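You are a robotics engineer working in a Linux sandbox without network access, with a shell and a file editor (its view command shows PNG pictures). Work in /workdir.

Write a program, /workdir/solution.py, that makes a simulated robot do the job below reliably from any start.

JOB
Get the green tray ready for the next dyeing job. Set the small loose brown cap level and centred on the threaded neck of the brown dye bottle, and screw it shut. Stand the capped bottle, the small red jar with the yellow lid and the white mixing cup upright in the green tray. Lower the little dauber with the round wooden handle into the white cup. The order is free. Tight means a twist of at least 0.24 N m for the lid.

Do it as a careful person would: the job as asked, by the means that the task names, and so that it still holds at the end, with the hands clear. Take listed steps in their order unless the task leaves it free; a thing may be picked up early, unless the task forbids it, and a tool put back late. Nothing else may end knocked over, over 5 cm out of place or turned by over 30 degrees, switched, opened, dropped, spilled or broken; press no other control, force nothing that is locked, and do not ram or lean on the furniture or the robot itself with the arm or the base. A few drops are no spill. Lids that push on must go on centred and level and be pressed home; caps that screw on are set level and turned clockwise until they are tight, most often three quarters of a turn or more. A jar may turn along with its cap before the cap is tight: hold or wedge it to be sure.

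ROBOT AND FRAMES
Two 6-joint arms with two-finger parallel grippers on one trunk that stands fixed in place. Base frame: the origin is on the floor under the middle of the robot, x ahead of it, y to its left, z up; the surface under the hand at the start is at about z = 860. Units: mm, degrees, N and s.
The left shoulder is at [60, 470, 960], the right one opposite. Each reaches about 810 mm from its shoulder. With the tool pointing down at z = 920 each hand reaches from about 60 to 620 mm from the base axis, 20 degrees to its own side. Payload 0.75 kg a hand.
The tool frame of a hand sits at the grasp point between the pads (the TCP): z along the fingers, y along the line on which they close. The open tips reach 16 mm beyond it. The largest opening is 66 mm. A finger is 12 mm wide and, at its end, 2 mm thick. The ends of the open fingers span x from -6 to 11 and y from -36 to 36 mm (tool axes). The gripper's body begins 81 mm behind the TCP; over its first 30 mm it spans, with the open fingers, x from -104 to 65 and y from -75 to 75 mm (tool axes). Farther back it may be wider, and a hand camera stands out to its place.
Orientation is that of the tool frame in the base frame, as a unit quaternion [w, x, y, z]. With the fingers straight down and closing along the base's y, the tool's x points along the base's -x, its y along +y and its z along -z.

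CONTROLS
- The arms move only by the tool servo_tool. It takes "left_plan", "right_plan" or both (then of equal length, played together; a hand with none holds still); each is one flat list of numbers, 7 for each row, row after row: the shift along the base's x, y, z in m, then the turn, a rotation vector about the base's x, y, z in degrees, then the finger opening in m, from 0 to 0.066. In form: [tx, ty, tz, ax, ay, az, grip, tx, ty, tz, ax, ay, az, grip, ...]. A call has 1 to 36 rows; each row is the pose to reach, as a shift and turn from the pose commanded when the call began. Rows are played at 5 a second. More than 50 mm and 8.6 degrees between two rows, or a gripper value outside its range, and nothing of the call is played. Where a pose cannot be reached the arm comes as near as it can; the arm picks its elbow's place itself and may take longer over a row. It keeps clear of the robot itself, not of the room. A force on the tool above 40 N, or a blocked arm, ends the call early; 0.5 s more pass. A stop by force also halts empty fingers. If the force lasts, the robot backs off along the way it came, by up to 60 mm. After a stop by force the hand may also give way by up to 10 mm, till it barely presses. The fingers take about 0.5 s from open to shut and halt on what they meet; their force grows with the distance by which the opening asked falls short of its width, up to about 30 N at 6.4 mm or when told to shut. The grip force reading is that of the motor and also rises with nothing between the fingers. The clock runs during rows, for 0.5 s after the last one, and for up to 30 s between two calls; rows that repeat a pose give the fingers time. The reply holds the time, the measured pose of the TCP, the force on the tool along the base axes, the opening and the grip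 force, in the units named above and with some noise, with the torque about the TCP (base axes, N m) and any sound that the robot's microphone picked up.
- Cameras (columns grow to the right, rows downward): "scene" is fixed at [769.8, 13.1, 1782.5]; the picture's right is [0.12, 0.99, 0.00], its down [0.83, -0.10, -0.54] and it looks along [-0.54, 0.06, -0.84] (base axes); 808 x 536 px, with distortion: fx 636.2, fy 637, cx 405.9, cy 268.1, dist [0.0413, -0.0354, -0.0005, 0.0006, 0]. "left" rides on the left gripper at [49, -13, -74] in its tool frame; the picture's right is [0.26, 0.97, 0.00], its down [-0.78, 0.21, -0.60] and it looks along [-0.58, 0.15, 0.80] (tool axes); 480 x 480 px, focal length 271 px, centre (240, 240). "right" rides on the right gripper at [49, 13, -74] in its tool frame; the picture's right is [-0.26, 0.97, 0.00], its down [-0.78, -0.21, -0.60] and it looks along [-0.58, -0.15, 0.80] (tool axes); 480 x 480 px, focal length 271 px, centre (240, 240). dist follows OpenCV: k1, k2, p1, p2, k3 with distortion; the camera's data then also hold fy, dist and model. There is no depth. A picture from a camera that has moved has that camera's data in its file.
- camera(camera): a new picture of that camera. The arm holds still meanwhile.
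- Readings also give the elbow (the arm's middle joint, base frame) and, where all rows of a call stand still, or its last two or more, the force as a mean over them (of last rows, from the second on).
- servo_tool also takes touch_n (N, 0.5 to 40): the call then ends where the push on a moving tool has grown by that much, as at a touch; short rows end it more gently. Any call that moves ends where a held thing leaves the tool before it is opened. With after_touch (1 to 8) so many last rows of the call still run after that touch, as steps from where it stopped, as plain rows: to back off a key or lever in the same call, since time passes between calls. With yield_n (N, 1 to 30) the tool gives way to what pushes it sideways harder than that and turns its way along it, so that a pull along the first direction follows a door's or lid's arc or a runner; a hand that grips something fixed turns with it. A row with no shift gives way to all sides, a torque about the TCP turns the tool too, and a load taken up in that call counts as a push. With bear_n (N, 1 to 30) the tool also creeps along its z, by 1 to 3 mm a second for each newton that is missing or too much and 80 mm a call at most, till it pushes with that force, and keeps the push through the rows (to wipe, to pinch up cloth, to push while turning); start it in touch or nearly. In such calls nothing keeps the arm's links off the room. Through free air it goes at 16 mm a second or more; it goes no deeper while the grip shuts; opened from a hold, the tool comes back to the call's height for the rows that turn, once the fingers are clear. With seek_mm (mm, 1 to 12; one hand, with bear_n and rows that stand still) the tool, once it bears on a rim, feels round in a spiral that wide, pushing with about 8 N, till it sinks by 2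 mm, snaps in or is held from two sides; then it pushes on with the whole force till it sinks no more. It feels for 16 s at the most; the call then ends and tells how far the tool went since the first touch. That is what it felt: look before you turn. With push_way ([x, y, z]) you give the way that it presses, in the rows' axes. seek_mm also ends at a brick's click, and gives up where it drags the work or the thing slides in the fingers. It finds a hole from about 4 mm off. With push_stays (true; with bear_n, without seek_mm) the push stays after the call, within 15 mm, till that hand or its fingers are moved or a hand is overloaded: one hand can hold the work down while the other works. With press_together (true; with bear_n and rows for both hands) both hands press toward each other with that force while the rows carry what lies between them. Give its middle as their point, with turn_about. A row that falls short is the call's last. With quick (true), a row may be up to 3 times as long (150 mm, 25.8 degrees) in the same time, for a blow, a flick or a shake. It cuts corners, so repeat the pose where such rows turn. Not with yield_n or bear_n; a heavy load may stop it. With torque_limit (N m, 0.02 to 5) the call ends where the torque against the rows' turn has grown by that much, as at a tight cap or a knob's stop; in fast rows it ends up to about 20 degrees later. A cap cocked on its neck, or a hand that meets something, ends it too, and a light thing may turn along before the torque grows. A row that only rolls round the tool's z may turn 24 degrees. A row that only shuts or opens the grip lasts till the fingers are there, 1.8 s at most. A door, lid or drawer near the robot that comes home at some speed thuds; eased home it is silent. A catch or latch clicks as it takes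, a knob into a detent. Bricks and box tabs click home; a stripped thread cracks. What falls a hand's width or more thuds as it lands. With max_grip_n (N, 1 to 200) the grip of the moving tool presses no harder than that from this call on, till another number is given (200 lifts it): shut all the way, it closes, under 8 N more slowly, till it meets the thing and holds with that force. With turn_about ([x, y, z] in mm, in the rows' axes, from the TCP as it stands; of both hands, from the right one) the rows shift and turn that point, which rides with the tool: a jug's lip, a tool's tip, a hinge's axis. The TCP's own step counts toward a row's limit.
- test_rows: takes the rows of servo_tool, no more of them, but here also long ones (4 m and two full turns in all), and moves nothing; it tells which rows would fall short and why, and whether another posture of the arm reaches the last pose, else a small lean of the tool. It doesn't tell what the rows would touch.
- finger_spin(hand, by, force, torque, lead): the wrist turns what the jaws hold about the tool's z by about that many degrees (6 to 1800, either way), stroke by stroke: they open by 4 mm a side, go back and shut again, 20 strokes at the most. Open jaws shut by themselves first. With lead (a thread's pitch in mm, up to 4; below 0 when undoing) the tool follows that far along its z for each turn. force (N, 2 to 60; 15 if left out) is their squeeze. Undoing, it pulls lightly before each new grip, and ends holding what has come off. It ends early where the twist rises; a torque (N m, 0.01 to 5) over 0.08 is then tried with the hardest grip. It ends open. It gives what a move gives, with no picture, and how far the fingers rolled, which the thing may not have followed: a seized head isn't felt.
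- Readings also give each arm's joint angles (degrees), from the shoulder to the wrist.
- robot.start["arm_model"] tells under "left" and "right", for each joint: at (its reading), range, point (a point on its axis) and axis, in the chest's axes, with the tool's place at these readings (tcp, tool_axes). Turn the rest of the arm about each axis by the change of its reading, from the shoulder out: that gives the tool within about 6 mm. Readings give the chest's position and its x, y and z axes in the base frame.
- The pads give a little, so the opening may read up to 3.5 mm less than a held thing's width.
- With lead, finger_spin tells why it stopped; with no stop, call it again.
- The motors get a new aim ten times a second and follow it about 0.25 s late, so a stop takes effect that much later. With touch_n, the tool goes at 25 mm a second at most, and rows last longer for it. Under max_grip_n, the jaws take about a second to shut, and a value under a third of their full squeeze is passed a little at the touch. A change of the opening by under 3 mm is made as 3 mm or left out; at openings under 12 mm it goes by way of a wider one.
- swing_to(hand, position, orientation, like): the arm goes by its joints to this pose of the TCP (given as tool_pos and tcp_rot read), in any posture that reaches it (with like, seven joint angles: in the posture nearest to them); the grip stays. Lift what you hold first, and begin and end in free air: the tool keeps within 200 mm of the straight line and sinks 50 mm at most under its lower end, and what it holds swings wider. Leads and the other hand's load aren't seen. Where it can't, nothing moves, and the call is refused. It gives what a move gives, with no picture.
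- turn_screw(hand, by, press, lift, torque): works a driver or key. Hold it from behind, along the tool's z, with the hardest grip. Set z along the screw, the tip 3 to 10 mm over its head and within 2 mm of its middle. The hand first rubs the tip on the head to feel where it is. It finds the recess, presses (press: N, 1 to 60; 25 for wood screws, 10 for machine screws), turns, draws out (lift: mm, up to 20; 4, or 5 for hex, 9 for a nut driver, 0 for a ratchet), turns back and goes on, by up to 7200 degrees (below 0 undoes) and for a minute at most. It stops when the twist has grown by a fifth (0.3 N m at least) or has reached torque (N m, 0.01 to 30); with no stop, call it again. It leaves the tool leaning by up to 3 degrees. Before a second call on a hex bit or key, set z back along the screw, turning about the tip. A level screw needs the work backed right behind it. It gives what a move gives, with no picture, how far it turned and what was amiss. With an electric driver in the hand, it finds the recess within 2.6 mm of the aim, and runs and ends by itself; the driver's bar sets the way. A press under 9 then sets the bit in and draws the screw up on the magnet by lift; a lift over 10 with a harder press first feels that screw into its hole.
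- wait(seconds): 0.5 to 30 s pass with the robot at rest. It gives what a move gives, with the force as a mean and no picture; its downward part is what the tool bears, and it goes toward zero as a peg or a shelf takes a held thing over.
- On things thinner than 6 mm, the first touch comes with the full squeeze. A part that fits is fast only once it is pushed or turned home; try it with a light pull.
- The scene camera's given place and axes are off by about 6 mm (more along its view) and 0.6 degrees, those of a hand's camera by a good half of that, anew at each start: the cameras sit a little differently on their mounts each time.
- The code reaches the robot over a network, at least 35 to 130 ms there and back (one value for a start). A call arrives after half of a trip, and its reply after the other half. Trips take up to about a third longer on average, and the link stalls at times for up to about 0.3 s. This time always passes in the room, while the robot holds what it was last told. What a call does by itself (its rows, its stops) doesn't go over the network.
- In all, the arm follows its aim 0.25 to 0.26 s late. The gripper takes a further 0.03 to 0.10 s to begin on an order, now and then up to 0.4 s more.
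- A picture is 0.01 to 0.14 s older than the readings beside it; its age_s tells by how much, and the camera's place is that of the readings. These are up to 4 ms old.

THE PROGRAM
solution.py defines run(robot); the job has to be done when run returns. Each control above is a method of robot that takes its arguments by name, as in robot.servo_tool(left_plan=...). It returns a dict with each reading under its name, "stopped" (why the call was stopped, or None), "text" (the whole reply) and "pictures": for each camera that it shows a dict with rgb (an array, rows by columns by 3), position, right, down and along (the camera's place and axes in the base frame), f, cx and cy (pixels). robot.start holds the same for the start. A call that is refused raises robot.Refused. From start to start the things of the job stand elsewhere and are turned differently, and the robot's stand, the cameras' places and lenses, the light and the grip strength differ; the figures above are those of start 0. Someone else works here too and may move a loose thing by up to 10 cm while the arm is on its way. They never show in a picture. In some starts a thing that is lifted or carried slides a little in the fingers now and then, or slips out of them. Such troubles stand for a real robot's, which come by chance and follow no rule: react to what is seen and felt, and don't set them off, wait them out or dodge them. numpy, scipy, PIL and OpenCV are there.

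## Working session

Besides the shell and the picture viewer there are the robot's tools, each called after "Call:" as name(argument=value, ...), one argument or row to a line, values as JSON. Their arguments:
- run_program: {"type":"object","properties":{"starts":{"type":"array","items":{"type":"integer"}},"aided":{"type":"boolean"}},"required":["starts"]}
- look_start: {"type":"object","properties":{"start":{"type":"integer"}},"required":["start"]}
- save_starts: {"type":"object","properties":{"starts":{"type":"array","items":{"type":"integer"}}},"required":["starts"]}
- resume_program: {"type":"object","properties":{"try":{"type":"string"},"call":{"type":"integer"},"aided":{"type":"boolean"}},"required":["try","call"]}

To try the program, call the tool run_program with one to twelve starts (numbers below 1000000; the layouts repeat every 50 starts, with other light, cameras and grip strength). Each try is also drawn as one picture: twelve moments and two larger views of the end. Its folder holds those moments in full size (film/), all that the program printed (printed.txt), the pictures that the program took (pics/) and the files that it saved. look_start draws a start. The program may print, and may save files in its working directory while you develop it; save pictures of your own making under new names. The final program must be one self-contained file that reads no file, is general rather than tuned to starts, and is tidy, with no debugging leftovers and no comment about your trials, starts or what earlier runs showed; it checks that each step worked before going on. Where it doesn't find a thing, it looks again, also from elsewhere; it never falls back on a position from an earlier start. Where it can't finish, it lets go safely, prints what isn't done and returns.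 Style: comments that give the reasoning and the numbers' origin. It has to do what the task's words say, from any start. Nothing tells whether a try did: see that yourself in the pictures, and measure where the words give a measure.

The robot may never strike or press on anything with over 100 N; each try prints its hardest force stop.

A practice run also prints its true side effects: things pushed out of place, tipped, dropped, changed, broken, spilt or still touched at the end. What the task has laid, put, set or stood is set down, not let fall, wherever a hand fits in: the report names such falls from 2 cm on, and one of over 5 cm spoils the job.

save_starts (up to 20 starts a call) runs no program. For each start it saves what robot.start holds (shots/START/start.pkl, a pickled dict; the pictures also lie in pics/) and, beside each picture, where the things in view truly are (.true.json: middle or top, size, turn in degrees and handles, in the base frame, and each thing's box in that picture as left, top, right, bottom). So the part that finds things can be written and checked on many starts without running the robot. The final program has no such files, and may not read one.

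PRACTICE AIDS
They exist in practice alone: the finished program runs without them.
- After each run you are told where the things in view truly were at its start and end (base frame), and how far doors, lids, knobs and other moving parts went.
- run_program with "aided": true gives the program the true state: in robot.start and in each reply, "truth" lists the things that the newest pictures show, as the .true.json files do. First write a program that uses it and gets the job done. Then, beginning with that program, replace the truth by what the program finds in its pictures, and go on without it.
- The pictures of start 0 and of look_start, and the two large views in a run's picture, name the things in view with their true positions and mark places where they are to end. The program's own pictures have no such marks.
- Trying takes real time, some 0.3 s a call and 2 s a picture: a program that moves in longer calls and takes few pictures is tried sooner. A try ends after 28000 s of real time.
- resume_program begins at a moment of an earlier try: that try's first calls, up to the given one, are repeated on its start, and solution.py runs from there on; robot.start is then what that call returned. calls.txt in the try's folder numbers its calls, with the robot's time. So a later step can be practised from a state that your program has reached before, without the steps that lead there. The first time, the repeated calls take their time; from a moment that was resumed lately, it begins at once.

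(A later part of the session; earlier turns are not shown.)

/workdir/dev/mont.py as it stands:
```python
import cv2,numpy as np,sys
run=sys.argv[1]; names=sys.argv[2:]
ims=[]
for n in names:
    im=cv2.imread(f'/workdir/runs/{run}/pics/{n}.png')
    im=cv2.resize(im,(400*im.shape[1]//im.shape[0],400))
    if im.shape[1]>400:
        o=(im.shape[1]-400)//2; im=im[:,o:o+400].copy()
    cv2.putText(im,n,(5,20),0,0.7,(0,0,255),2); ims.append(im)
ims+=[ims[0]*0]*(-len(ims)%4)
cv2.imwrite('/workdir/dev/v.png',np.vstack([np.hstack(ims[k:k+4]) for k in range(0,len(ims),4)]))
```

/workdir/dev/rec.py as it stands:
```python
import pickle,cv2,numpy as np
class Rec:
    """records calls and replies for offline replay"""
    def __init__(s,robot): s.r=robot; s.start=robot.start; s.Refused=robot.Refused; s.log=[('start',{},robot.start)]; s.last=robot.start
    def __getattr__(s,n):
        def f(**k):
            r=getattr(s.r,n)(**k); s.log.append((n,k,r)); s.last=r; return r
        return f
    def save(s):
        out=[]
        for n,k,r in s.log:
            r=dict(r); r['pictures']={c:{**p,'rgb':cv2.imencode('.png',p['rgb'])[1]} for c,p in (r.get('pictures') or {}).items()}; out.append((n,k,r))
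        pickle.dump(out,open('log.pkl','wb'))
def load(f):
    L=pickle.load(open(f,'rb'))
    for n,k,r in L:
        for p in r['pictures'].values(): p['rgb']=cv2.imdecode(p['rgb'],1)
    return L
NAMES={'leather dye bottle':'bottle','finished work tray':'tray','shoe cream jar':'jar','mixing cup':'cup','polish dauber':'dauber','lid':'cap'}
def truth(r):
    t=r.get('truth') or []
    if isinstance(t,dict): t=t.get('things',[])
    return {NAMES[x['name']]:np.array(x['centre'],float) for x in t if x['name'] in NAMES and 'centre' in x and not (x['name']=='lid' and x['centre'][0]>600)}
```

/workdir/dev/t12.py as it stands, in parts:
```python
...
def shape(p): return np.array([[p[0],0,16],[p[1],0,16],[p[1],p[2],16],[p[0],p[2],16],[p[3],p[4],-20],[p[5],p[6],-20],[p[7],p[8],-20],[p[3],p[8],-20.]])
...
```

View /workdir/dev/v.png

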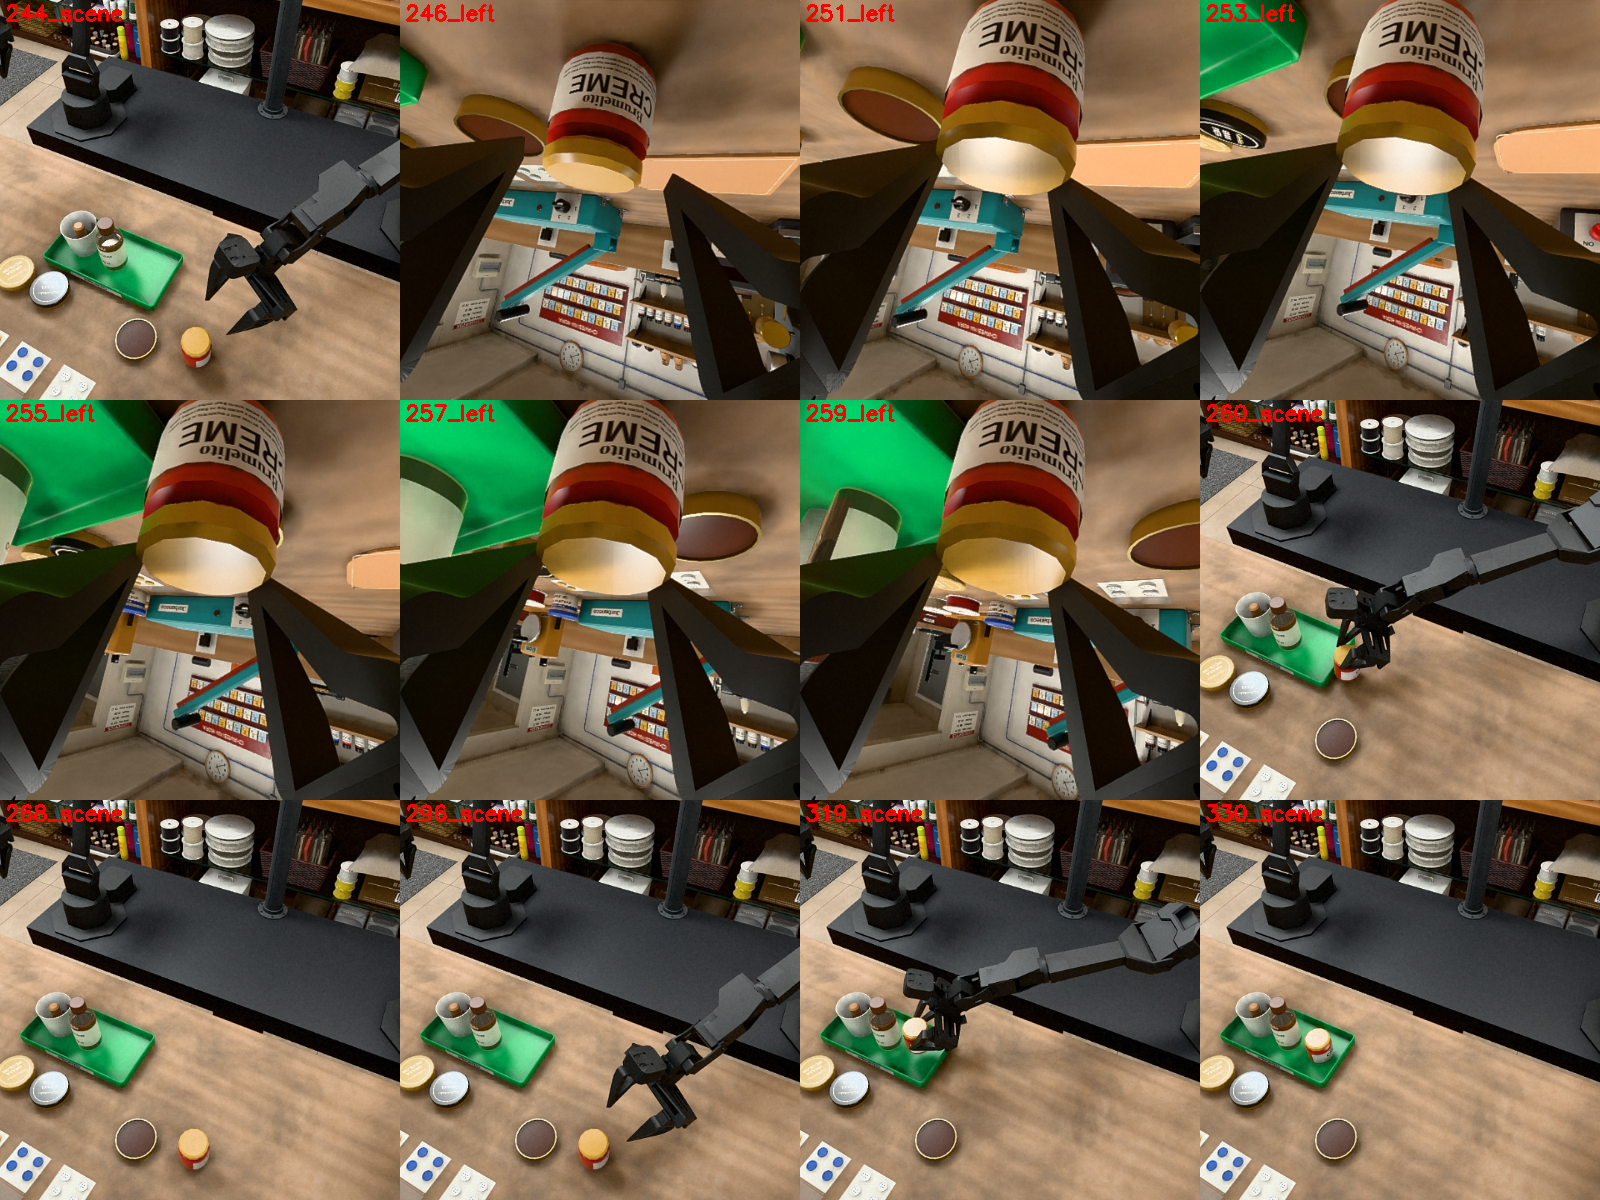

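```bash
cd /workdir && cat dev/src/d_world.py
```

```text
from c_see import *
from collections import namedtuple
from itertools import product
# ------------------------------------------------------ the model of the room

# A thing seen in a view: shift from where it was expected, score, share of it in the clear.
Sighting = namedtuple('Sighting', 'view thing shift score share', defaults=(np.zeros(6), 1.0, 1.0))
# A thing scores 0.35 to 0.65 where it is, a look-alike up to about 0.3, bare bench or tray under 0.15.
SURE, PLAIN = 0.3, 0.45


def lies(place):
    """A place is the middle of a thing's foot, followed by a rotation vector if it has fallen over."""
    return bool(norm(place[3:5]) > 45)


def in_full(place):
    return np.r_[place, 0, 0, 0][:6]


class Thing:
    def __init__(self, name, slot):
        self.name, self.slot, self.parts = name, slot, SHAPES.get(name)
        self.rests = False     # its place on the bench is known
        self.mount = None       # in a hand: the frame on the tool that its place counts from
        if self.parts:
            self.corners = np.vstack([corners for corners, _ in self.parts])
            self.bulk = [(norm(corners[:, :2], axis=1).max(), corners[:, 2].max()) for corners, _ in self.parts]

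    def laid(self, point, lean, yaw):
        """Its place when it rests with its middle over a point of the floor, its top leaning towards yaw."""
        if not lean:
            return np.r_[point, 0, 0, yaw]
        turn = about_z(yaw) @ [0, lean, 0]
        corners = carry(nudge(np.r_[0, 0, 0, turn]), self.corners)
        low, high = corners.min(0), corners.max(0)
        return np.r_[point - [*(low + high)[:2] / 2, low[2]], turn]


class World:
    """What is known of the robot's errors and the things' places, with its uncertainty."""

    # One standard deviation of each error. Camera mounts: task sheet. Joints, the
    # arm's foot, and what differs from shot to shot: measured with the hand cameras.
    HAND = [3.5] * 3 + [0.4] * 3 + [1.0, 0.6, 0.6, 3.0, 1.5, 4.0] + [3.0] * 3 + [0.3] * 3
    SCENE = [7, 7, 12] + [0.7] * 3 + [0.01] * 12
    SHOT = np.array([0.6] * 3 + [0.08] * 3)
    CORNER, CELL, CELLS = np.array([100, -700]), 5, (140, 280)  # the map of the bench, in mm

    def __init__(self, arms):
        self.arms = arms
        self.slots = {name: np.arange(18) + 18 * k for k, name in enumerate(('left', 'right', 'scene'))}
        names = [*SHAPES, 'left fingers', 'right fingers']
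        things = [Thing(name, np.arange(6) + 54 + 6 * k) for k, name in enumerate(names)]
        self.tray, self.cup, self.jar, self.bottle, self.dauber, self.cap, self.neck = things[:-2]
        self.loose = things[1:-3]
        self.fingers = dict(zip(('left', 'right'), things[-2:]))
        for thing in self.fingers.values():
            thing.mount = np.eye(4)
        self.tight = False               # the cap has been screwed tight
        self.placed = frozenset()        # what a hand has set down; what fell might lean on the tray's wall
        self.forget()

    def forget(self):
        """Drops all that pictures have told, so that no mistake is handed on."""
        things = [self.tray, *self.loose, self.neck, *self.fingers.values()]
        spread = np.r_[self.HAND, self.HAND, self.SCENE, np.full(6 * len(things), 0.25)]
        self.state, self.covariance = np.zeros(len(spread)), np.diag(spread ** 2)
        self.prior = self.state.copy()   # the state before the pictures now being fitted
        self.room = None                 # for each cell of the map, the distance to clutter
        self.front = 290.0               # x of the bench's front edge: at most this, till it is seen
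        for thing in things:
            thing.rests = False

    # Where things are.

    def place(self, thing):
        values = self.state[thing.slot]
        return values if lies(values) else values[:3]

    def foot(self, thing):
        return self.state[thing.slot[:3]]

    def corners(self, thing, view=None):
        return carry(self.pose(thing, view), thing.corners)

    def pose(self, thing, view=None, values=None):
        pose = nudge(self.state[thing.slot] if values is None else values)
        return pose if thing.mount is None else view.tool @ thing.mount @ pose

    def assume(self, thing, values, spread):
        """Forgets where a thing was and takes these values, give or take spread."""
        self.state[thing.slot] = self.prior[thing.slot] = values
        self.covariance[thing.slot] = self.covariance[:, thing.slot] = 0
        self.covariance[thing.slot, thing.slot] = np.maximum(spread, 0.01) ** 2

    def put(self, thing, place, spread=5.0):
        """Notes where a thing rests. Height and lean are certain unless it has fallen or rides on the thread."""
        rise, lean = 3 * (lies(place) or place[2] > BENCH + 100), 5 * lies(place)
        self.assume(thing, in_full(place), [spread, spread, rise, lean, lean, spread / 2 * (thing is self.tray)])
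        thing.rests, thing.mount = True, None

    def resting(self):
        return [thing for thing in self.loose if thing.rests]

    def missing(self):
        return [thing for thing in self.loose if not thing.rests]

    def over_tray(self, places, margin=0.0):
        local = carry(inv(self.pose(self.tray)), places)[..., :2]
        return np.all(abs(local) < TRAY_INSIDE + margin, -1)

    def on_floor(self, place):
        """The point of the bench or of the tray's floor under a place."""
        return np.r_[place[:2], BENCH + TRAY_FLOOR * self.over_tray(np.r_[place[:2], BENCH])]

    def host(self, thing):
        """What the dauber goes into, or the cap onto."""
        return {self.dauber: self.cup, self.cap: self.bottle}.get(thing)

    def seat(self, thing):
        host = self.host(thing)
        return np.r_[carry(self.pose(host), UP * (CAP_SHUT if thing is self.cap else CUP_FLOOR)), self.place(host)[3:]]

    def seated(self, thing, place=None):
        host = self.host(thing)
        if host is None or not host.rests or place is None and not thing.rests:
            return False
        return norm((self.place(thing) if place is None else place)[:3] - self.seat(thing)[:3]) < 30

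    def fallen(self):
        return [thing for thing in self.resting() if lies(self.place(thing)) and not self.seated(thing)]

    def berths(self):
        """Three places along the tray, from right to left; they leave room for the fingers."""
        pose = self.pose(self.tray)
        return [carry(pose, np.array([0, np.sign(pose[1, 1]) * along, TRAY_FLOOR])) for along in (-76, 2, 80)]

    def undone(self):
        """The things that are not yet as the job wants them, in the order that leaves the hands most room.

        While one is still outside, the others count only in a berth: elsewhere they would bar its way.
        """
        vessels = [self.jar, self.cup, self.bottle]
        done = [thing for thing in vessels if thing in self.placed and thing.rests
                and not lies(self.place(thing)) and self.over_tray(self.foot(thing), -18)]
        if done != vessels:
            done = [thing for thing in done if norm(self.berths() - self.foot(thing), axis=1).min() < 20]
        done += filter(self.seated, [self.dauber, self.cap] if self.tight else [self.dauber])
        return [thing for thing in (self.jar, self.cup, self.dauber, self.cap, self.bottle) if thing not in done]

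    def parts(self, thing, place):
        return KNOB if thing is self.dauber and self.seated(thing, place) else thing.parts

    # What is in the way.

    def map_clutter(self, views):
        """Whatever most views show as neither wood, tray nor a thing of the job is clutter."""
        cells = at_height(self.CORNER + self.CELL * grid(*map(np.arange, self.CELLS)), BENCH).reshape(*self.CELLS, 3)
        seen = wood = 0
        for view in views:
            for thing in self.resting():
                view.blank(self.corners(thing))
            pixels = view.pixels(cells)
            clear = sample(view.clear, pixels) * (view.depth(cells) > 30)
            seen, wood = seen + clear, wood + clear * (sample(view.likeness('bench'), pixels) > 0.15)
        free = cv2.medianBlur(np.uint8((wood >= 0.55 * seen - 0.1) | self.over_tray(cells, 16)), 3)
        # The bench begins with the first row that is mostly wood; short of it there is nothing to hit.
        first = np.argmax(wood.sum(1) > 0.62 * seen.sum(1))
        free[:first + 3] = 1
        self.front = cells[first, 0, 0]
        self.room = self.CELL * cv2.distanceTransform(free, cv2.DIST_L2, 5)

    def clearance(self, points, skip=()):
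        """How far these points stay from clutter, the tray's walls and the resting things.

        Clutter within reach is flat tins, taken as 30 mm high.
        """
        height = points[:, 2] - BENCH
        room = sample(self.room, (points[:, 1::-1] - self.CORNER[::-1]) / self.CELL)
        local = abs(carry(inv(self.pose(self.tray)), points)[:, :2]) - TRAY_INSIDE - 4
        gaps = [np.maximum(room, height - 30), np.maximum(abs(local.max(1)) - 4, height - 25)]
        for thing in self.resting():
            if thing not in skip:
                off = carry(inv(self.pose(thing)), points)
                aside, along = norm(off[:, :2], axis=1), off[:, 2]
                gaps += [np.maximum(aside - radius, abs(along - top / 2) - top / 2) for radius, top in thing.bulk]
        return np.min(gaps)

    # Finding things in pictures.

    def screens(self, view, thing, place):
        """Outlines of the other things that stand between the camera and this place."""
        hulls = []
        for other in self.resting():
            there = self.foot(other)
            if other is thing or view.depth(there) < 30 or thing.mount is not None:
                continue
            nearer = norm((there - view.camera[:3, 3])[:2]) < norm((place - view.camera[:3, 3])[:2])
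            if thing is self.tray or nearer and norm((there - place)[:2]) > 25:
                hulls.append(view.hull(self.corners(other)))
        return hulls

    def sight(self, view, thing, values=None, half=7.0):
        """Looks for a thing within half mm of where it is expected."""
        values = self.state[thing.slot] if values is None else values
        pose, place, parts = nudge(values), values[:3], self.parts(thing, values[:3])
        unseen = Sighting(view, thing, score=0.0, share=0.0)
        way = view.camera[:3, 3] - place
        if view.depth(carry(pose, thing.corners)).min() < 15 or parts is KNOB and way[2] - 70 < 0.8 * norm(way[:2]):
            return unseen   # behind the camera, or behind the cup's rim
        points, normals, _ = view.outline(parts, pose)
        shown = view.outside(points, self.screens(view, thing, place))
        shown &= sample(view.clear, view.pixels(points)) > 0.9
        if shown.mean() < 0.4:
            return unseen
        pixel = norm(way) / view.focal[0]   # in mm
        shifts = at_height(square(half, max(0.8 * pixel, half / 12)), 0)
        edges = np.maximum(0, view.edge_score(points[shown], normals[shown], shifts, np.clip(0.7 / pixel, 1, 2)))
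        colours = np.maximum(0, view.colour_score(parts, pose, shifts)[0])
        if view.camera[2, 3] < BENCH + 110:
            # From low down the room is the backdrop, not the bench: colours tell nothing.
            colours[:] = 0.3
        best = np.argmax(edges * colours ** 0.3)    # edges tell the place more sharply
        return Sighting(view, thing, np.r_[shifts[best], 0, 0, 0], np.sqrt(edges * colours)[best], shown.mean())

    def find_load(self, view, hold):
        """Measures how a thing sits in the fingers; it may have slid down or swung about the pads.

        Colours are no help this close, in the hand's shadow: edges alone decide.
        """
        thing, options = hold.thing, []
        last, pads = self.state[thing.slot], -hold.mount[:3, 3] @ hold.mount[:3, :3]
        shifts = at_height(square(6, 0.75), 0)[:, [0, 2, 1]]
        moves = shifts @ (view.tool @ hold.mount)[:3, :3].T
        for drop, swing in [(0, 0), *product((0, 12, 24), range(-18, 19, 3))]:
            values = np.r_[pads + about_y(swing) @ (last[:3] - pads - drop * UP), last[3:] + [0, swing, 0]]
            points, normals, _ = view.outline(thing.parts, self.pose(thing, view, values))
            shown = sample(view.clear, view.pixels(points)) > 0.9
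            scores = view.edge_score(points[shown], normals[shown], moves, 2) * min(1, shown.sum() / 60)
            # A large change has to be borne out better than a small one.
            scores -= 0.002 * (norm(values[:3] + shifts - last[:3], axis=1) + abs(swing))
            options.append((scores.max(), values + np.r_[shifts[scores.argmax()], 0, 0, 0]))
            if len(options) == 1 and scores[len(shifts) // 2] > 0.8 * hold.score:
                break
        hold.score, values = max(options, key=lambda option: option[0])
        give = hold.grasp.aside / 10    # a pinched wall can also tip sideways
        self.assume(thing, values, [2, 0.3 + give, 2, 0.5 + give, 2, 0])
        self.fit([Sighting(view, thing)], (5, 3, 2), final=False)
        # The same sight over and over must not wear into the calibration.
        self.prior[thing.slot] = self.state[thing.slot]
        self.state = self.prior.copy()
        hold.foot = carry(hold.mount, self.foot(thing))
        view.blank(self.corners(thing, view))

    def pick_up(self, hold):
        """From now on the thing's place counts from the hand. The cup hangs by its taper, 5 degrees askew."""
        thing = hold.thing
        pads = -hold.mount[:3, 3] @ hold.mount[:3, :3]
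        lean = np.array([0, 0, 0, 5 * pads[1] / max(hold.grasp.aside, 1), 0, 0])
        self.assume(thing, lean + np.r_[pads - carry(nudge(lean), pads), 0, 0, 0], np.ones(6))
        thing.rests, thing.mount = False, hold.mount

    def sight_tray(self, view, half, values=None):
        """Looks for the tray's outline: green just inside it and none just outside."""
        points, normals, _ = view.outline(self.tray.parts, self.pose(self.tray, values=values))
        shown = view.outside(points, self.screens(view, self.tray, self.foot(self.tray)))
        shifts = at_height(square(half, half / 12), 0)
        pixels = view.pixels(points + shifts[:, None])
        within, beyond = (sample(view.tint('green'), pixels + k * normals) for k in (-4, 4))
        clear = shown * sample(view.clear, pixels)
        # Where part of the outline is hidden many shifts fit; the smallest is taken.
        scores = np.mean(clear * (within - beyond), 1) - 0.02 * norm(shifts, axis=1) / half
        best = np.argmax(scores)
        return Sighting(view, self.tray, np.r_[shifts[best], 0, 0, 0], scores[best], clear[best].mean())

    def candidates(self, views, thing, lean, yaws):
        """The few points of the bench where a thing's colours fit best, each with its yaw."""
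        step = 14 if thing is self.tray else 6
        tile = at_height(square(7 * step, step), 0)
        points, scores = [np.zeros((1, 3))], [[-1.0]]
        for centre in grid(np.arange(160, 720, 15 * step), np.arange(-540, 600, 15 * step)):
            near = [view for view in views if view.depth(np.r_[centre, BENCH + 130]) > 20
                    and np.all(abs(view.pixels(np.r_[centre, BENCH + 30]) - view.centre) < view.centre + 150)]
            for yaw in yaws if near else []:
                pose = nudge(thing.laid(np.r_[centre, BENCH], lean, yaw))
                score, share = np.transpose([view.colour_score(thing.parts, pose, tile) for view in near], (1, 0, 2))
                points.append(tile + [*centre, yaw])
                scores.append(np.sum(score * share ** 2, 0) / (np.sum(share ** 2, 0) + 0.5))
        points, scores, found = np.vstack(points), np.concatenate(scores), []
        if thing is not self.tray:
            scores[points[:, 0] < self.front] = -1
        for _ in range(5):
            *point, yaw = points[np.argmax(scores)]
            scores[norm(points[:, :2] - point, axis=1) < 25] = -1
            found.append((np.r_[point, BENCH], yaw))
        return found

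    def find_tray(self, views):
        self.choose(self.tray, [self.rate(views, self.tray, self.tray.laid(point, 0, yaw))
                                for point, yaw in self.candidates(views, self.tray, 0, range(-90, 90, 10))], 20)

    def find(self, views, thing):
        """Searches the whole bench and the thing's seat; edges decide among the candidates.

        Unless it is plainly seen upright, it is also sought lying in any direction.
        """
        places = [self.on_floor(point) for point, _ in self.candidates(views, thing, 0, [0])
                  if all(norm((point - self.foot(other))[:2]) > 30 for other in self.resting())]
        if self.host(thing) and self.host(thing).rests:
            # The dauber may stand anywhere on the cup's floor.
            places += [moved(self.seat(thing), [*aside, 0]) for aside in square(12 * (thing is self.dauber), 12)]
        options = [self.rate(views, thing, in_full(place)) for place in places]
        if all(score < PLAIN for score, _ in options):
            options += [self.rate(views, thing, thing.laid(self.on_floor(point), lean, yaw + more))
                        for lean in LEANS[thing.name]
                        for point, yaw in self.candidates(views, thing, lean, range(0, 360, 30))
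                        for more in (-20, -10, 0, 10, 20)]
        self.choose(thing, options, 10)

    def choose(self, thing, options, spread):
        score, values = max(options, key=lambda option: option[0])
        thing.rests = False
        if score > SURE:
            self.put(thing, values, spread)

    def rate(self, views, thing, values):
        """How well all views bear out a thing near this pose, and the pose that they show.

        A single view is easily fooled by a look-alike, so it counts for less.
        """
        sightings = [self.sight_tray(view, 36, values) if thing is self.tray else self.sight(view, thing, values, 10)
                     for view in views]
        scores, shares = np.transpose([(sighting.score, sighting.share) for sighting in sightings])
        shift = np.average([sighting.shift for sighting in sightings], 0, scores.clip(0) * shares + 1e-9)
        return scores @ shares / max(shares.sum(), 1.4), values + shift

    def match(self, view, thing, values, reach):
        """Pairs outline points, in the thing's own frame, with edges in the picture."""
        pose = self.pose(thing, view, values)
        if thing.parts:
            points, normals, _ = view.outline(self.parts(thing, pose[:3, 3]), pose)
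            wanted, mask = view.outside(points, self.screens(view, thing, pose[:3, 3])), view.clear
        else:
            points, normals = map(np.vstack, zip(*[view.hull(carry(pose, corners))
                                                   for corners in fingers(view.width, FINGER_END)]))
            wanted, mask = carry(inv(pose), points)[:, 2] > -19, view.inner
        found, good = view.edges(view.pixels(points), normals, reach, thing is self.tray)
        good &= wanted & (sample(mask, found) > 0.9)
        return carry(inv(pose), points[good]), normals[good], found[good]

    def fit(self, sightings, reaches=(3, 2, 1.5), final=True):
        """Fits all errors and places to the edges of the things sighted (Gauss-Newton).

        Edges are sought within each reach (pixels) in turn. Unless final, the
        same pictures may be fitted again with more sightings.
        """
        views = list(dict.fromkeys(sighting.view for sighting in sightings))
        size = len(self.state)
        slots = {view: np.r_[self.slots[view.name], size + 6 * k + np.arange(6)] for k, view in enumerate(views)}
        start = np.r_[self.prior, np.zeros(6 * len(views))]
        state = np.concatenate([self.state] + [view.shot for view in views])
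        known = np.diag(np.r_[np.zeros(size), np.tile(self.SHOT ** -2, len(views))])
        known[:size, :size] = inv(self.covariance)
        for turn, reach in enumerate(reaches):
            matches = []
            for view, thing, shift, *_ in sightings:
                view.place(state[slots[view]])
                matches.append((view, thing, *self.match(view, thing, state[thing.slot] + shift * (turn == 0), reach)))
            for step in range(3):
                normal, pull = known.copy(), known @ (start - state)
                for view, thing, points, normals, found in matches:
                    def miss(values):
                        view.place(values[:24])
                        pixels = view.pixels(carry(self.pose(thing, view, values[24:]), points))
                        return np.sum((pixels - found) * normals, 1)
                    used = np.r_[slots[view], thing.slot]
                    now = miss(state[used])
                    slopes = np.array([miss(state[used] + change) - now for change in 0.01 * np.eye(30)]) / 0.01
                    # Stray edges lose their weight, except while the shifts are still being taken up.
                    stray = 0.3 * reach * (10 if turn == step == 0 else 1)
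                    weight = 1 / (1 + (now / stray) ** 2) / (0.75 * reach) ** 2
                    normal[np.ix_(used, used)] += slopes * weight @ slopes.T
                    pull[used] -= slopes * weight @ now
                state += np.linalg.solve(normal, pull)
        self.state = state[:size]
        if final:
            self.prior, self.covariance = self.state.copy(), inv(normal)[:size, :size]
            for arm in self.arms:
                arm.errors = self.state[self.slots[arm.side][6:]]
        for view in views:
            view.place(state[slots[view]])
```

```bash
cd /workdir && cat dev/stub.sh; cat dev/t26.py; cat dev/replay.py
```

```text
#!/bin/bash
printf "import sys; sys.path.insert(0,'/workdir/dev'); sys.path.insert(0,'/workdir/dev/src')\nfrom devrun import run\n" > /workdir/solution.py
import glob,re,numpy as np
for f in sorted(glob.glob('/workdir/runs/01[5-9]_start*/log.txt')+glob.glob('/workdir/runs/02*_start*/log.txt')):
    last=None;n=0;out=[];carries=0
    for l in open(f):
        if 'grip' in l and '(0,)' in l: last=np.zeros(3); n=0; carries+=1
        m=re.search(r'load (\w+) (\S+) \[(.*)\]',l)
        if m and last is not None:
            v=np.array(m[3].split(),float); n+=1
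            if abs(v[2]-last[2])>4.5: out.append(f'{m[1]}#{n}:{v[2]-last[2]:.0f}')
            last=v[:3]
        if 'TROUBLE in' in l and ('left the' in l or 'leaves' in l or 'do not hold' in l or 'slip' in l) and ('follow' in l or 'feel' in l): out.append(l.strip()[:150])
    if out: print(f.split('/')[3],carries,out)
import sys; sys.path.insert(0,'/workdir/dev/src'); sys.path.insert(0,'/workdir/dev')
import os; os.environ['OPENBLAS_NUM_THREADS']='1'
from rec import *
from mont import mont
class End(BaseException): pass
class Replay:
    class Refused(Exception): pass
    def __init__(s,f,upto=10**9): s.L=load(f if f.endswith('pkl') else f'/workdir/runs/{f}/log.pkl'); s.start=s.L[0][2]; s.log=s.L[:1]; s.upto=upto
    def __getattr__(s,n):
        def f(**k):
            i=len(s.log)
            if i>=min(len(s.L),s.upto+1) or s.L[i][0]!=n: raise End(i,n)
            s.log.append(s.L[i]); return s.L[i][2]
        return f
if __name__=='__main__':
    import f_job as M, tracer
    os.chdir('/tmp'); r=Replay(sys.argv[1]); tracer.instrument(M,r)
    try: M.run(r)
    except (End,M.Trouble) as e: print('END',e)
    print(open('/tmp/log.txt').read())
```

```bash
cd /workdir && mv dev/mont.py dev/pics.py && grep -n "mont(" dev/*.py | head -8; ls dev/__pycache__ | grep mont; cat dev/rec.py | head -40; cat dev/tracer.py
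```

```text
dev/pick.py:3:mont([x[1] for x in s],'/workdir/dev/v.png',4,400,[x[0] for x in s])
dev/shp.py:60:  mont(ims,'v.png',4,340,lab)
dev/shp2.py:37:mont(ims,'v.png',4,400,lab)
dev/t10.py:15:mont([draw(W,v) for v in S],'v.png',4,400)
dev/t12.py:40:mont(ims,'v.png',2,800)
dev/t13.py:32:mont(ims,'v.png',3,540,list(C))
dev/t17.py:15:mont(ims,'v.png',3,520)
dev/t21.py:16:mont([V[0].rgb.astype(np.uint8)],'v.png',1,500)
import pickle,cv2,numpy as np
class Rec:
    """records calls and replies for offline replay"""
    def __init__(s,robot): s.r=robot; s.start=robot.start; s.Refused=robot.Refused; s.log=[('start',{},robot.start)]; s.last=robot.start
    def __getattr__(s,n):
        def f(**k):
            r=getattr(s.r,n)(**k); s.log.append((n,k,r)); s.last=r; return r
        return f
    def save(s):
        out=[]
        for n,k,r in s.log:
            r=dict(r); r['pictures']={c:{**p,'rgb':cv2.imencode('.png',p['rgb'])[1]} for c,p in (r.get('pictures') or {}).items()}; out.append((n,k,r))
        pickle.dump(out,open('log.pkl','wb'))
def load(f):
    L=pickle.load(open(f,'rb'))
    for n,k,r in L:
        for p in r['pictures'].values(): p['rgb']=cv2.imdecode(p['rgb'],1)
    return L
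NAMES={'leather dye bottle':'bottle','finished work tray':'tray','shoe cream jar':'jar','mixing cup':'cup','polish dauber':'dauber','lid':'cap'}
def truth(r):
    t=r.get('truth') or []
    if isinstance(t,dict): t=t.get('things',[])
    return {NAMES[x['name']]:np.array(x['centre'],float) for x in t if x['name'] in NAMES and 'centre' in x and not (x['name']=='lid' and x['centre'][0]>600)}
"""development wrapper: logs to log.txt"""
import sys,os,time,traceback
import numpy as np
from rec import *
np.set_printoptions(precision=1,suppress=True,linewidth=200)
def instrument(M,robot):
    f=open('log.txt','w')
    def log(*a): print('[%d]'%(len(robot.log)-1),*a,file=f,flush=True)
    M.log=log
    def wrap(cls,name,after):
        old=getattr(cls,name)
        def new(self,*a,**k):
            try: r=old(self,*a,**k)
            except M.Trouble as t: log('TROUBLE in',name,t); raise
            after(self,r,*a,**k); return r
        setattr(cls,name,new)
    def true(n):
        for _,_,r in robot.log[::-1]:
            t=truth(r)
            if n in t: return t[n]
    M.true=true
    SC=[]; wrap(M.World,'rate',lambda W,r,*a:SC.append(r[0]))
    wrap(M.World,'choose',lambda W,r,th,*a:(log('find',th.name,th.rests,W.place(th),true(th.name),np.round(sorted(SC)[::-1][:2],2).tolist()),SC.clear()))
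    wrap(M.Arm,'settle',lambda a,r,aim,**k:log('  settle',a.side,aim,'miss',a.aim-aim,'F',a.force))
    wrap(M.Arm,'grip',lambda a,r,*x,**k:log('  grip',a.side,x,a.width,a.aim))
    wrap(M.Job,'look',lambda J,r,arm,th=None,**k:log('  look',th and (th.name,J.world.place(th),true(th.name))))
    wrap(M.World,'find_load',lambda W,r,v,h:log('  load',h.thing.name,round(h.score,2),W.state[h.thing.slot][:5]))
    wrap(M.Arm,'twist',lambda a,r,d,*x,**k:log('  roll',round(r),a.aim,true('cap'),'M',a.moment.round(2).tolist(),'F',a.force,a.stopped and a.stopped[:50]))
    wrap(M.Arm,'lower',lambda a,r,aim,**k:log('  lower',a.aim-aim,'F',a.force,true(a.hold.thing.name)))
    for c,n in((M.Arm,'follow'),(M.Job,'check'),(M.Job,'feel_load'),(M.Job,'survey'),(M.Job,'tighten'),(M.Job,'seat')): wrap(c,n,lambda *a,**k:0)
    def neck(J,r,v,*a):
        im=cv2.resize(v.rgb.astype(np.uint8),None,fx=3,fy=3,interpolation=cv2.INTER_CUBIC); W=J.world; P=[]
        for th in (W.neck,W.cap):
            pts=v.outline(th.parts,W.pose(th,v))[0]; P+=list(v.pixels(pts))
        for p in P: cv2.circle(im,tuple(np.int32(np.round((p+.5)*3-.5))),1,(0,255,0),-1)
        c=np.int32(np.mean(P,0)*3).clip(240,1200); cv2.imwrite('neck%d.png'%(len(robot.log)-1),im[c[1]-240:c[1]+240,c[0]-240:c[0]+240,::-1])
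    wrap(M.Job,'find_neck',neck)
    wrap(M.Job,'find_neck',lambda J,r,*a:log('  neck',np.round(r,2).tolist(),'cap',np.round(J.world.state[J.world.cap.slot],2).tolist(),true('bottle')))
    wrap(M.Planner,'next_step',lambda J,s:log('STEP',(s.turner.arm.side,s.roll) if isinstance(s,M.Capping) else s and (s.hold.thing.name,s.hold.arm.side,s.hold.tilt,s.rolls,s.place,round(s.cost),s.path[0][2])))
    LOADS=M.LOADS=[]; oldfl=M.World.find_load
    def fl(W,v,h):
        LOADS.append(dict(call=len(robot.log)-1,thing=h.thing.name,side=h.arm.side,tilt=h.tilt,hand=int(np.sign(h.mount[1,3])) or 1,state=W.state.copy(),cov=W.covariance.copy())); return oldfl(W,v,h)
    M.World.find_load=fl
    old=M.World.sight
    def sight(W,v,th,values=None,half=7.0):
        s=old(W,v,th,values,half)
        if values is None and s.share>0: M.SIGHTS.append((len(robot.log)-1,v.name,th.name,round(float(s.score),2),round(float(s.share),2)))
        return s
    M.SIGHTS=[]; M.World.sight=sight
    return log
```

```bash
cd /workdir && cat > dev/mont.py <<'E'
import cv2,numpy as np
def mont(ims,path,cols,size,labels=None):
    out=[]
    for k,im in enumerate(ims):
        im=np.ascontiguousarray(np.uint8(im)[...,::-1]); im=cv2.resize(im,(size,size*im.shape[0]//im.shape[1]))
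        if labels: cv2.putText(im,str(labels[k]),(5,20),0,0.6,(0,0,255),2)
        out.append(im)
    h=max(i.shape[0] for i in out); out=[np.pad(i,((0,h-i.shape[0]),(0,0),(0,0))) for i in out]; out+=[out[0]*0]*(-len(out)%cols)
    cv2.imwrite(path,np.vstack([np.hstack(out[k:k+cols]) for k in range(0,len(out),cols)]))
E
bash dev/stub.sh; cat solution.py; cat dev/mode.txt; grep -ln "LOADS\|loads" dev/*.py
```

```text
import sys; sys.path.insert(0,'/workdir/dev'); sys.path.insert(0,'/workdir/dev/src')
from devrun import run
{}
dev/devrun.py
dev/loads.py
dev/loadtest.py
dev/tracer.py
```

Call:
run_program(
  starts=[12],
  aided=true,
)

```text
start 12: the program ran to its end; ended at 1070 s after 445 calls; force stops 2, the hardest at 40 N; side effects: none; picture: runs/032_start12/film.png
truly, at the start (base frame, mm): leather dye bottle middle [456.0, 174.0, 924.0], turned 95.0 degrees; finished work tray top [455.0, -119.0, 863.0], turned 90.0 degrees; shoe cream jar middle [553.0, 118.0, 890.0], turned -129.0 degrees; mixing cup middle [316.0, -301.0, 898.0], turned 128.0 degrees; polish dauber middle [338.0, -141.0, 895.0], turned -104.0 degrees; lid middle [310.0, -19.0, 868.0], turned 90.0 degrees; finished work tray middle [455.0, -119.0, 872.0], turned 90.0 degrees; polish tin middle [570.0, -189.0, 872.0], turned -61.0 degrees; polish tin middle [570.0, -274.0, 872.0], turned -25.0 degrees; open polish tin middle [580.0, 11.0, 867.0], turned -90.0 degrees; polish drawer middle [435.0, 16.0, 740.0], slid to 0.0 (shut 0.0, open 336.0)
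truly, at the end (base frame, mm): leather dye bottle middle [464.0, -93.0, 928.0], turned 68.0 degrees; finished work tray top [466.0, -93.0, 863.0], turned 90.0 degrees; shoe cream jar middle [463.0, -13.0, 894.0], turned -144.0 degrees; mixing cup middle [461.0, -170.0, 902.0], turned 134.0 degrees; polish dauber middle [462.0, -171.0, 903.0], turned 12.0 degrees; dusty shoe middle [601.0, 570.0, 902.0], turned -86.0 degrees; brush drawer middle [435.0, -453.0, 740.0], slid to 0.0 (shut 0.0, open 336.0); polish tin middle [570.0, -274.0, 872.0], turned -25.0 degrees; lid middle [464.0, -93.0, 988.0], turned 174.0 degrees
truly, parts that move: polish drawer slides from 0 (shut) to 336 (open) mm: 0 at the start, 0 to 0 on the way, 0 at the end; brush drawer slides from 0 (shut) to 336 (open) mm: 0 at the start, 0 to 0 on the way, 0 at the end; buckle drawer slides from 0 (shut) to 336 (open) mm: 0 at the start, 0 to 0 on the way, 0 at the end; dye drawer slides from 0 (shut) to 336 (open) mm: 0 at the start, 0 to 0 on the way, 0 at the end; sealer timer dial turns from 0 (shut) to 180 (open) degrees: 0 at the start, 0 to 0 on the way, 0 at the end; foil stamper switch turns from 0 (shut) to 70 (open) degrees: 0 at the start, 0 to 0 on the way, 0 at the end
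Looking again: the right arm did not arrive: stopped in row 7 (right hand): the held thing left the tool; the commanded pose is now the measured one.
Looking again: the right arm did not arrive: stopped in row 4 (right hand): the force on the tool passed its limit at 40 N (the readings are from after the stop); the commanded pose is now the measured one.
Looking again: the right arm did not arrive: stopped in row 3 (right hand): the force on the tool passed its limit at 40 N (the readings are from after the stop); the commanded pose is now the measured one.
Looking again: the right arm did not arrive: stopped in row 4 (right hand): the held thing left the tool; the commanded pose is now the measured one.
Done: bottle shut tight; bottle, jar and cup in the tray; dauber in the cup.
```

```bash
cd /workdir && cat dev/loads.py dev/loadtest.py; cat dev/src/c_see.py
```

```text
"""collect in-hand cases from logs by replay"""
from replay import *
import f_job as M, tracer, pickle, copy
from f_job import *
def collect(name):
    os.chdir('/tmp'); r=Replay(name); out=[]
    old=World.find_load
    def fl(W,v,h):
        out.append(dict(run=name,call=len(r.log)-1,thing=h.thing.name,side=h.arm.side,tilt=h.tilt,hand=int(np.sign(h.mount[1,3])) or 1,state=W.state.copy(),cov=W.covariance.copy())); return old(W,v,h)
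    World.find_load=fl
    try: job=Job(r); job.survey(0); job.work()
    except (End,Trouble) as e: pass
    World.find_load=old
    pickle.dump(out,open(f'/workdir/runs/{name}/loads.pkl','wb'))
for n in sys.argv[1:]: collect(n)
from replay import *
from f_job import *
import pickle,time
np.set_printoptions(precision=1,suppress=True,linewidth=200)
out=[]
for name in sys.argv[1:]:
    r=Replay(name); arms={s:Arm(r,s) for s in('left','right')}; W=World(list(arms.values())); key=None
    for c in pickle.load(open(f'/workdir/runs/{name}/loads.pkl','rb')):
        a=arms[c['side']]; a.note([x[2] for x in r.L[:c['call']] if a.side+'_plan' in x[1]][-1]); th=getattr(W,c['thing'])
        if key!=(c['thing'],c['side'],c['tilt']):
            key=(c['thing'],c['side'],c['tilt']); W.state=c['state'].copy(); W.prior=W.state.copy(); W.covariance=c['cov']; h=Hold(a,th,c['tilt'],c['hand']); W.pick_up(h)
        v=View(r.L[c['call']][2]['pictures'][a.side],a); v.place(np.r_[W.state[W.slots[a.side]],np.zeros(6)]); v.mask_robot([]); v0=W.state[th.slot]; t=time.time()
        W.find_load(v,h); im=np.uint8(v.rgb).copy()
        for vals,col in ((v0,(0,255,0)),(W.state[th.slot],(255,0,255))):
            for u in v.pixels(v.outline(th.parts,W.pose(th,v,vals))[0]): cv2.circle(im,(int(u[0]),int(u[1])),1,col,-1)
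        print(len(out),name[4:],c['call'],th.name,'%.2f'%h.score,W.state[th.slot][:5],'%.1fs'%(time.time()-t)); out.append((name[4:]+' %d'%c['call'],im))
pickle.dump(out,open('/tmp/o.pkl','wb'))
from b_shape import *
# ----------------------------------------------------------------- pictures

def sample(image, pixels):
    """Bilinear samples at an (n, 2) or (n, m, 2) array of pixels."""
    if pixels.size == 0:
        return np.zeros(pixels.shape[:-1] + image.shape[2:])
    values = cv2.remap(image, np.float32(pixels if pixels.ndim == 3 else pixels[None]), None,
                       cv2.INTER_LINEAR, borderMode=cv2.BORDER_REPLICATE)
    return values if pixels.ndim == 3 else values[0]


def at_height(places, z):
    return np.c_[places, np.full(len(places), z)]


class View:
    """One picture, with the readings that say where it was taken."""

    def __init__(self, picture, arm):
        self.arm, self.name = arm, arm.side if arm else 'scene'
        self.given = camera_frame(picture)
        self.focal = np.array([picture['f'], picture.get('fy', picture['f'])])
        self.centre = np.array([picture['cx'], picture['cy']]) - 0.5   # to pixel indices
        self.dist = picture.get('dist')
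        if arm:
            self.joints, self.width = arm.joints, arm.width
            self.read = self.given @ inv(arm.camera)
        self.place(np.zeros(24))
        self.rgb = np.float32(picture['rgb'])
        # Blur mixes light, not grey levels: edges lie true only with the gamma undone.
        self.light = cv2.GaussianBlur(255 * (self.rgb / 255) ** 2.2, (0, 0), 0.6)
        red, green, blue = cv2.split(self.rgb)
        self.tints = {'green': np.float32((green > 1.2 * red + 10) & (green > 1.15 * blue))}
        self.colour = None
        self.inner = np.pad(np.ones(np.subtract(red.shape, 8), np.float32), 4)
        self.clear = self.inner

    def place(self, errors):
        """Sets where tool and camera truly are, from the errors of mount (6), arm (12) and this shot (6)."""
        self.shot = errors[18:].copy()
        if self.arm:
            self.tool = self.arm.truly(self.joints, self.read, errors[6:18]) @ nudge(self.shot)
            self.camera = self.tool @ self.arm.camera @ nudge(errors)
        else:
            self.camera = self.given @ nudge(errors) @ nudge(self.shot)

    def mask_robot(self, arms):
        """Marks what is hidden: by a hand camera's own fingers, or by both arms for the scene camera."""
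        self.clear = self.inner.copy()
        for corners in fingers(self.width, FINGER_BULK) if self.arm else []:
            self.blank(carry(self.tool, corners))
        for arm in [] if self.arm else arms:
            link = block((-45, -45, -45), (45, 45, 45))
            self.blank(carry(arm.pose, hand(arm.width)))
            if arm.hold:
                self.blank(carry(arm.pose, arm.hold.corners()))
            for end in (arm.shoulder, carry(arm.pose, -arm.links[2] * UP)):
                self.blank(np.vstack([link + arm.elbow, link + end]))

    def blank(self, points):
        points = points[self.depth(points) > 10]
        if len(points):
            cv2.fillConvexPoly(self.clear, cv2.convexHull(np.int32(self.pixels(points))), 0)

    def depth(self, points):
        return (points - self.camera[:3, 3]) @ self.camera[:3, 2]

    def pixels(self, points):
        seen = (points - self.camera[:3, 3]) @ self.camera[:3, :3]
        flat = np.clip(seen[..., :2] / np.maximum(seen[..., 2:], 1.0), -20, 20)
        if self.dist is not None:
            k1, k2, p1, p2, _ = self.dist
            spread = np.minimum(np.sum(flat * flat, -1, keepdims=True), 1.0)
            skew = np.array([p2, p1])
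            flat = flat * (1 + spread * (k1 + spread * k2) + 2 * (flat @ skew)[..., None]) + spread * skew
        return flat * self.focal + self.centre

    def take_colours(self, front, otherwise):
        """Relates all colours to the wood in view (or to the given one) and returns that."""
        pixels = grid(*[np.arange(4, size, 8) for size in self.clear.shape[::-1]])
        rays = at_height((pixels - self.centre) / self.focal, 1) @ self.camera[:3, :3].T
        hits = self.camera[:3, 3] + rays * (BENCH - self.camera[2, 3]) / np.minimum(rays[:, 2:], -1e-3)
        on_bench = (hits[:, 0] > front + 10) & (hits[:, 0] < 640) & (abs(hits[:, 1]) < 520)
        wood = sample(self.rgb, pixels)[on_bench & (sample(self.clear, pixels) > 0.9)]
        wood = wood[(wood[:, 0] > wood[:, 1]) & (wood[:, 1] > wood[:, 2]) & (wood[:, 0] > 90)]
        wood = np.median(wood, 0) if len(wood) > 40 else otherwise
        logs = np.log((cv2.GaussianBlur(self.rgb, (0, 0), 0.7) + 10) / np.float32(wood + 10))
        self.colour = cv2.transform(logs, np.array([[1 / 3, 1 / 3, 1 / 3], [1, -1, 0], [0, 1, -1]]))
        return wood

    def likeness(self, name):
        lit, shaded, scatter = np.float32(COLOURS[name])
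        way, off = (shaded - lit) / scatter, (self.colour - lit) / scatter
        off -= np.clip(off @ way / (way @ way), 0, 1)[..., None] * way
        return np.exp(-0.25 * np.einsum('ijk,ijk->ij', off, off))

    def tint(self, *names):
        """For each pixel, 0 to 1: is it one of these materials rather than bench or anything else?"""
        if 'bench' not in self.tints:
            self.tints['bench'] = self.likeness('bench')
        for name in set(names) - set(self.tints):
            likeness = self.likeness(name)
            self.tints[name] = likeness / (likeness + self.tints['bench'] + 0.05)
        if names not in self.tints:
            self.tints[names] = np.max([self.tints[name] for name in names], 0)
        return self.tints[names]

    def hull(self, points):
        """The outline of a convex part: evenly spread points on it and their outward normals."""
        pixels = self.pixels(points)
        corners = cv2.convexHull(np.float32(pixels), returnPoints=False)[:, 0]
        after = np.roll(corners, -1)
        sides = pixels[after] - pixels[corners]
        lengths = norm(sides, axis=1) + 1e-9
        ends = np.cumsum(lengths)
        along = np.linspace(0, ends[-1], int(np.clip(ends[-1] / 2.5, 12, 200)), endpoint=False)
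        k = np.searchsorted(ends, along, 'right')
        back = ((ends[k] - along) / lengths[k])[:, None]
        samples = points[corners[k]] * back + points[after[k]] * (1 - back)
        return samples, sides[k, ::-1] * [1, -1] / lengths[k, None]

    def outside(self, points, hulls):
        """Which points are clear of all these outlines, by more than the blur?"""
        pixels, clear = self.pixels(points), np.ones(len(points), bool)
        for rim, normals in hulls:
            clear &= (pixels @ normals.T - np.sum(self.pixels(rim) * normals, 1)).max(1) > 1.5
        return clear

    def outline(self, parts, pose):
        """A thing's edges (points, normals) and, part by part, points on its coloured faces.

        Of stacked parts, those nearer to the camera's height hide the others.
        """
        height = carry(inv(pose), self.camera[:3, 3])[2]
        hulls, edges, faces = [], [], []
        for corners, colours in sorted(parts, key=lambda part: abs(part[0][:, 2].mean() - height)):
            corners = carry(pose, corners)
            rim, normals = self.hull(corners)
            shown = self.outside(rim, hulls)
            edges.append((rim[shown], normals[shown]))
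            if colours:
                few = rim[::len(rim) // 12]
                face = np.vstack([few + share * (corners.mean(0) - few) for share in (0.15, 0.35, 0.6)])
                faces.append((face[self.outside(face, hulls)], colours))
                hulls.append((rim, normals))
        return *map(np.vstack, zip(*edges)), faces

    def colour_score(self, parts, pose, shifts):
        """For each shift: how much better the thing's colours fill its outline than surround it.

        Also returns the share of it that is in the clear.
        """
        def mean_tint(points, colours):
            pixels = self.pixels(points + shifts[:, None])
            clear = sample(self.clear, pixels)
            return np.sum(sample(self.tint(*colours), pixels) * clear, 1), clear.sum(1)
        faces = self.outline(parts, pose)[2]
        total = weight = seen = 0
        for points, colours in faces:
            tint, count = mean_tint(points, colours)
            # Once a few points of a part show, it counts as much as any other part.
            total, weight, seen = total + tint / (count + 2), weight + count / (count + 2), seen + count
        rim = self.hull(carry(pose, np.vstack([corners for corners, colours in parts if colours])))[0]
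        rim = rim[::len(rim) // 12]
        away = rim - rim.mean(0)
        tint, count = mean_tint(rim + 8 * away / norm(away, axis=1)[:, None],
                                sorted({name for _, colours in faces for name in colours}))
        return total / (weight + 1e-6) - 0.7 * tint / (count + 1), seen / sum(len(p) for p, _ in faces)

    def edge_score(self, points, normals, shifts, blur=1):
        """For each shift: how much more the picture changes across these edges than along them."""
        pixels = self.pixels(points + shifts[:, None])

        def change(way):
            step = norm(sample(self.rgb, pixels + blur * way) - sample(self.rgb, pixels - blur * way), axis=2)
            return step / (step + 15)   # 15 grey levels, well over the grain, count as half an edge
        return np.sum(change(normals) - change(normals[:, ::-1] * [1, -1]), 1) / max(len(points), 1)

    def edges(self, pixels, normals, reach, green):
        """The best edge within reach of each pixel, along its normal, and whether there is one."""
        steps = np.arange(-reach - 1, reach + 1.1, 0.5)
        line = pixels[:, None] + steps[:, None] * normals[:, None]
        if green:
            # Only where the green ends, not at the rim's highlights.
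            colour = sample(self.rgb, line) @ [-1, 1, 0]
            within, beyond = (sample(self.tint('green'), line[:, 1:-1] + k * normals[:, None]) for k in (-2.5, 2.5))
            slope = (colour[:, :-2] - colour[:, 2:]) * within * (1 - beyond)
        else:
            colour = sample(self.light, line)
            slope = norm(colour[:, :-2] - colour[:, 2:], axis=2)
        best = np.argmax(slope[:, 1:-1] * np.exp(-0.5 * (steps[2:-2] / reach) ** 2), 1)
        before, peak, behind = (slope[np.arange(len(best)), best + k] for k in range(3))
        offset = steps[2:-2][best] + 0.25 * (before - behind) / np.minimum(before + behind - 2 * peak, -1e-6)
        return pixels + offset[:, None] * normals, (peak >= np.maximum(before, behind)) & (peak > 5)
```

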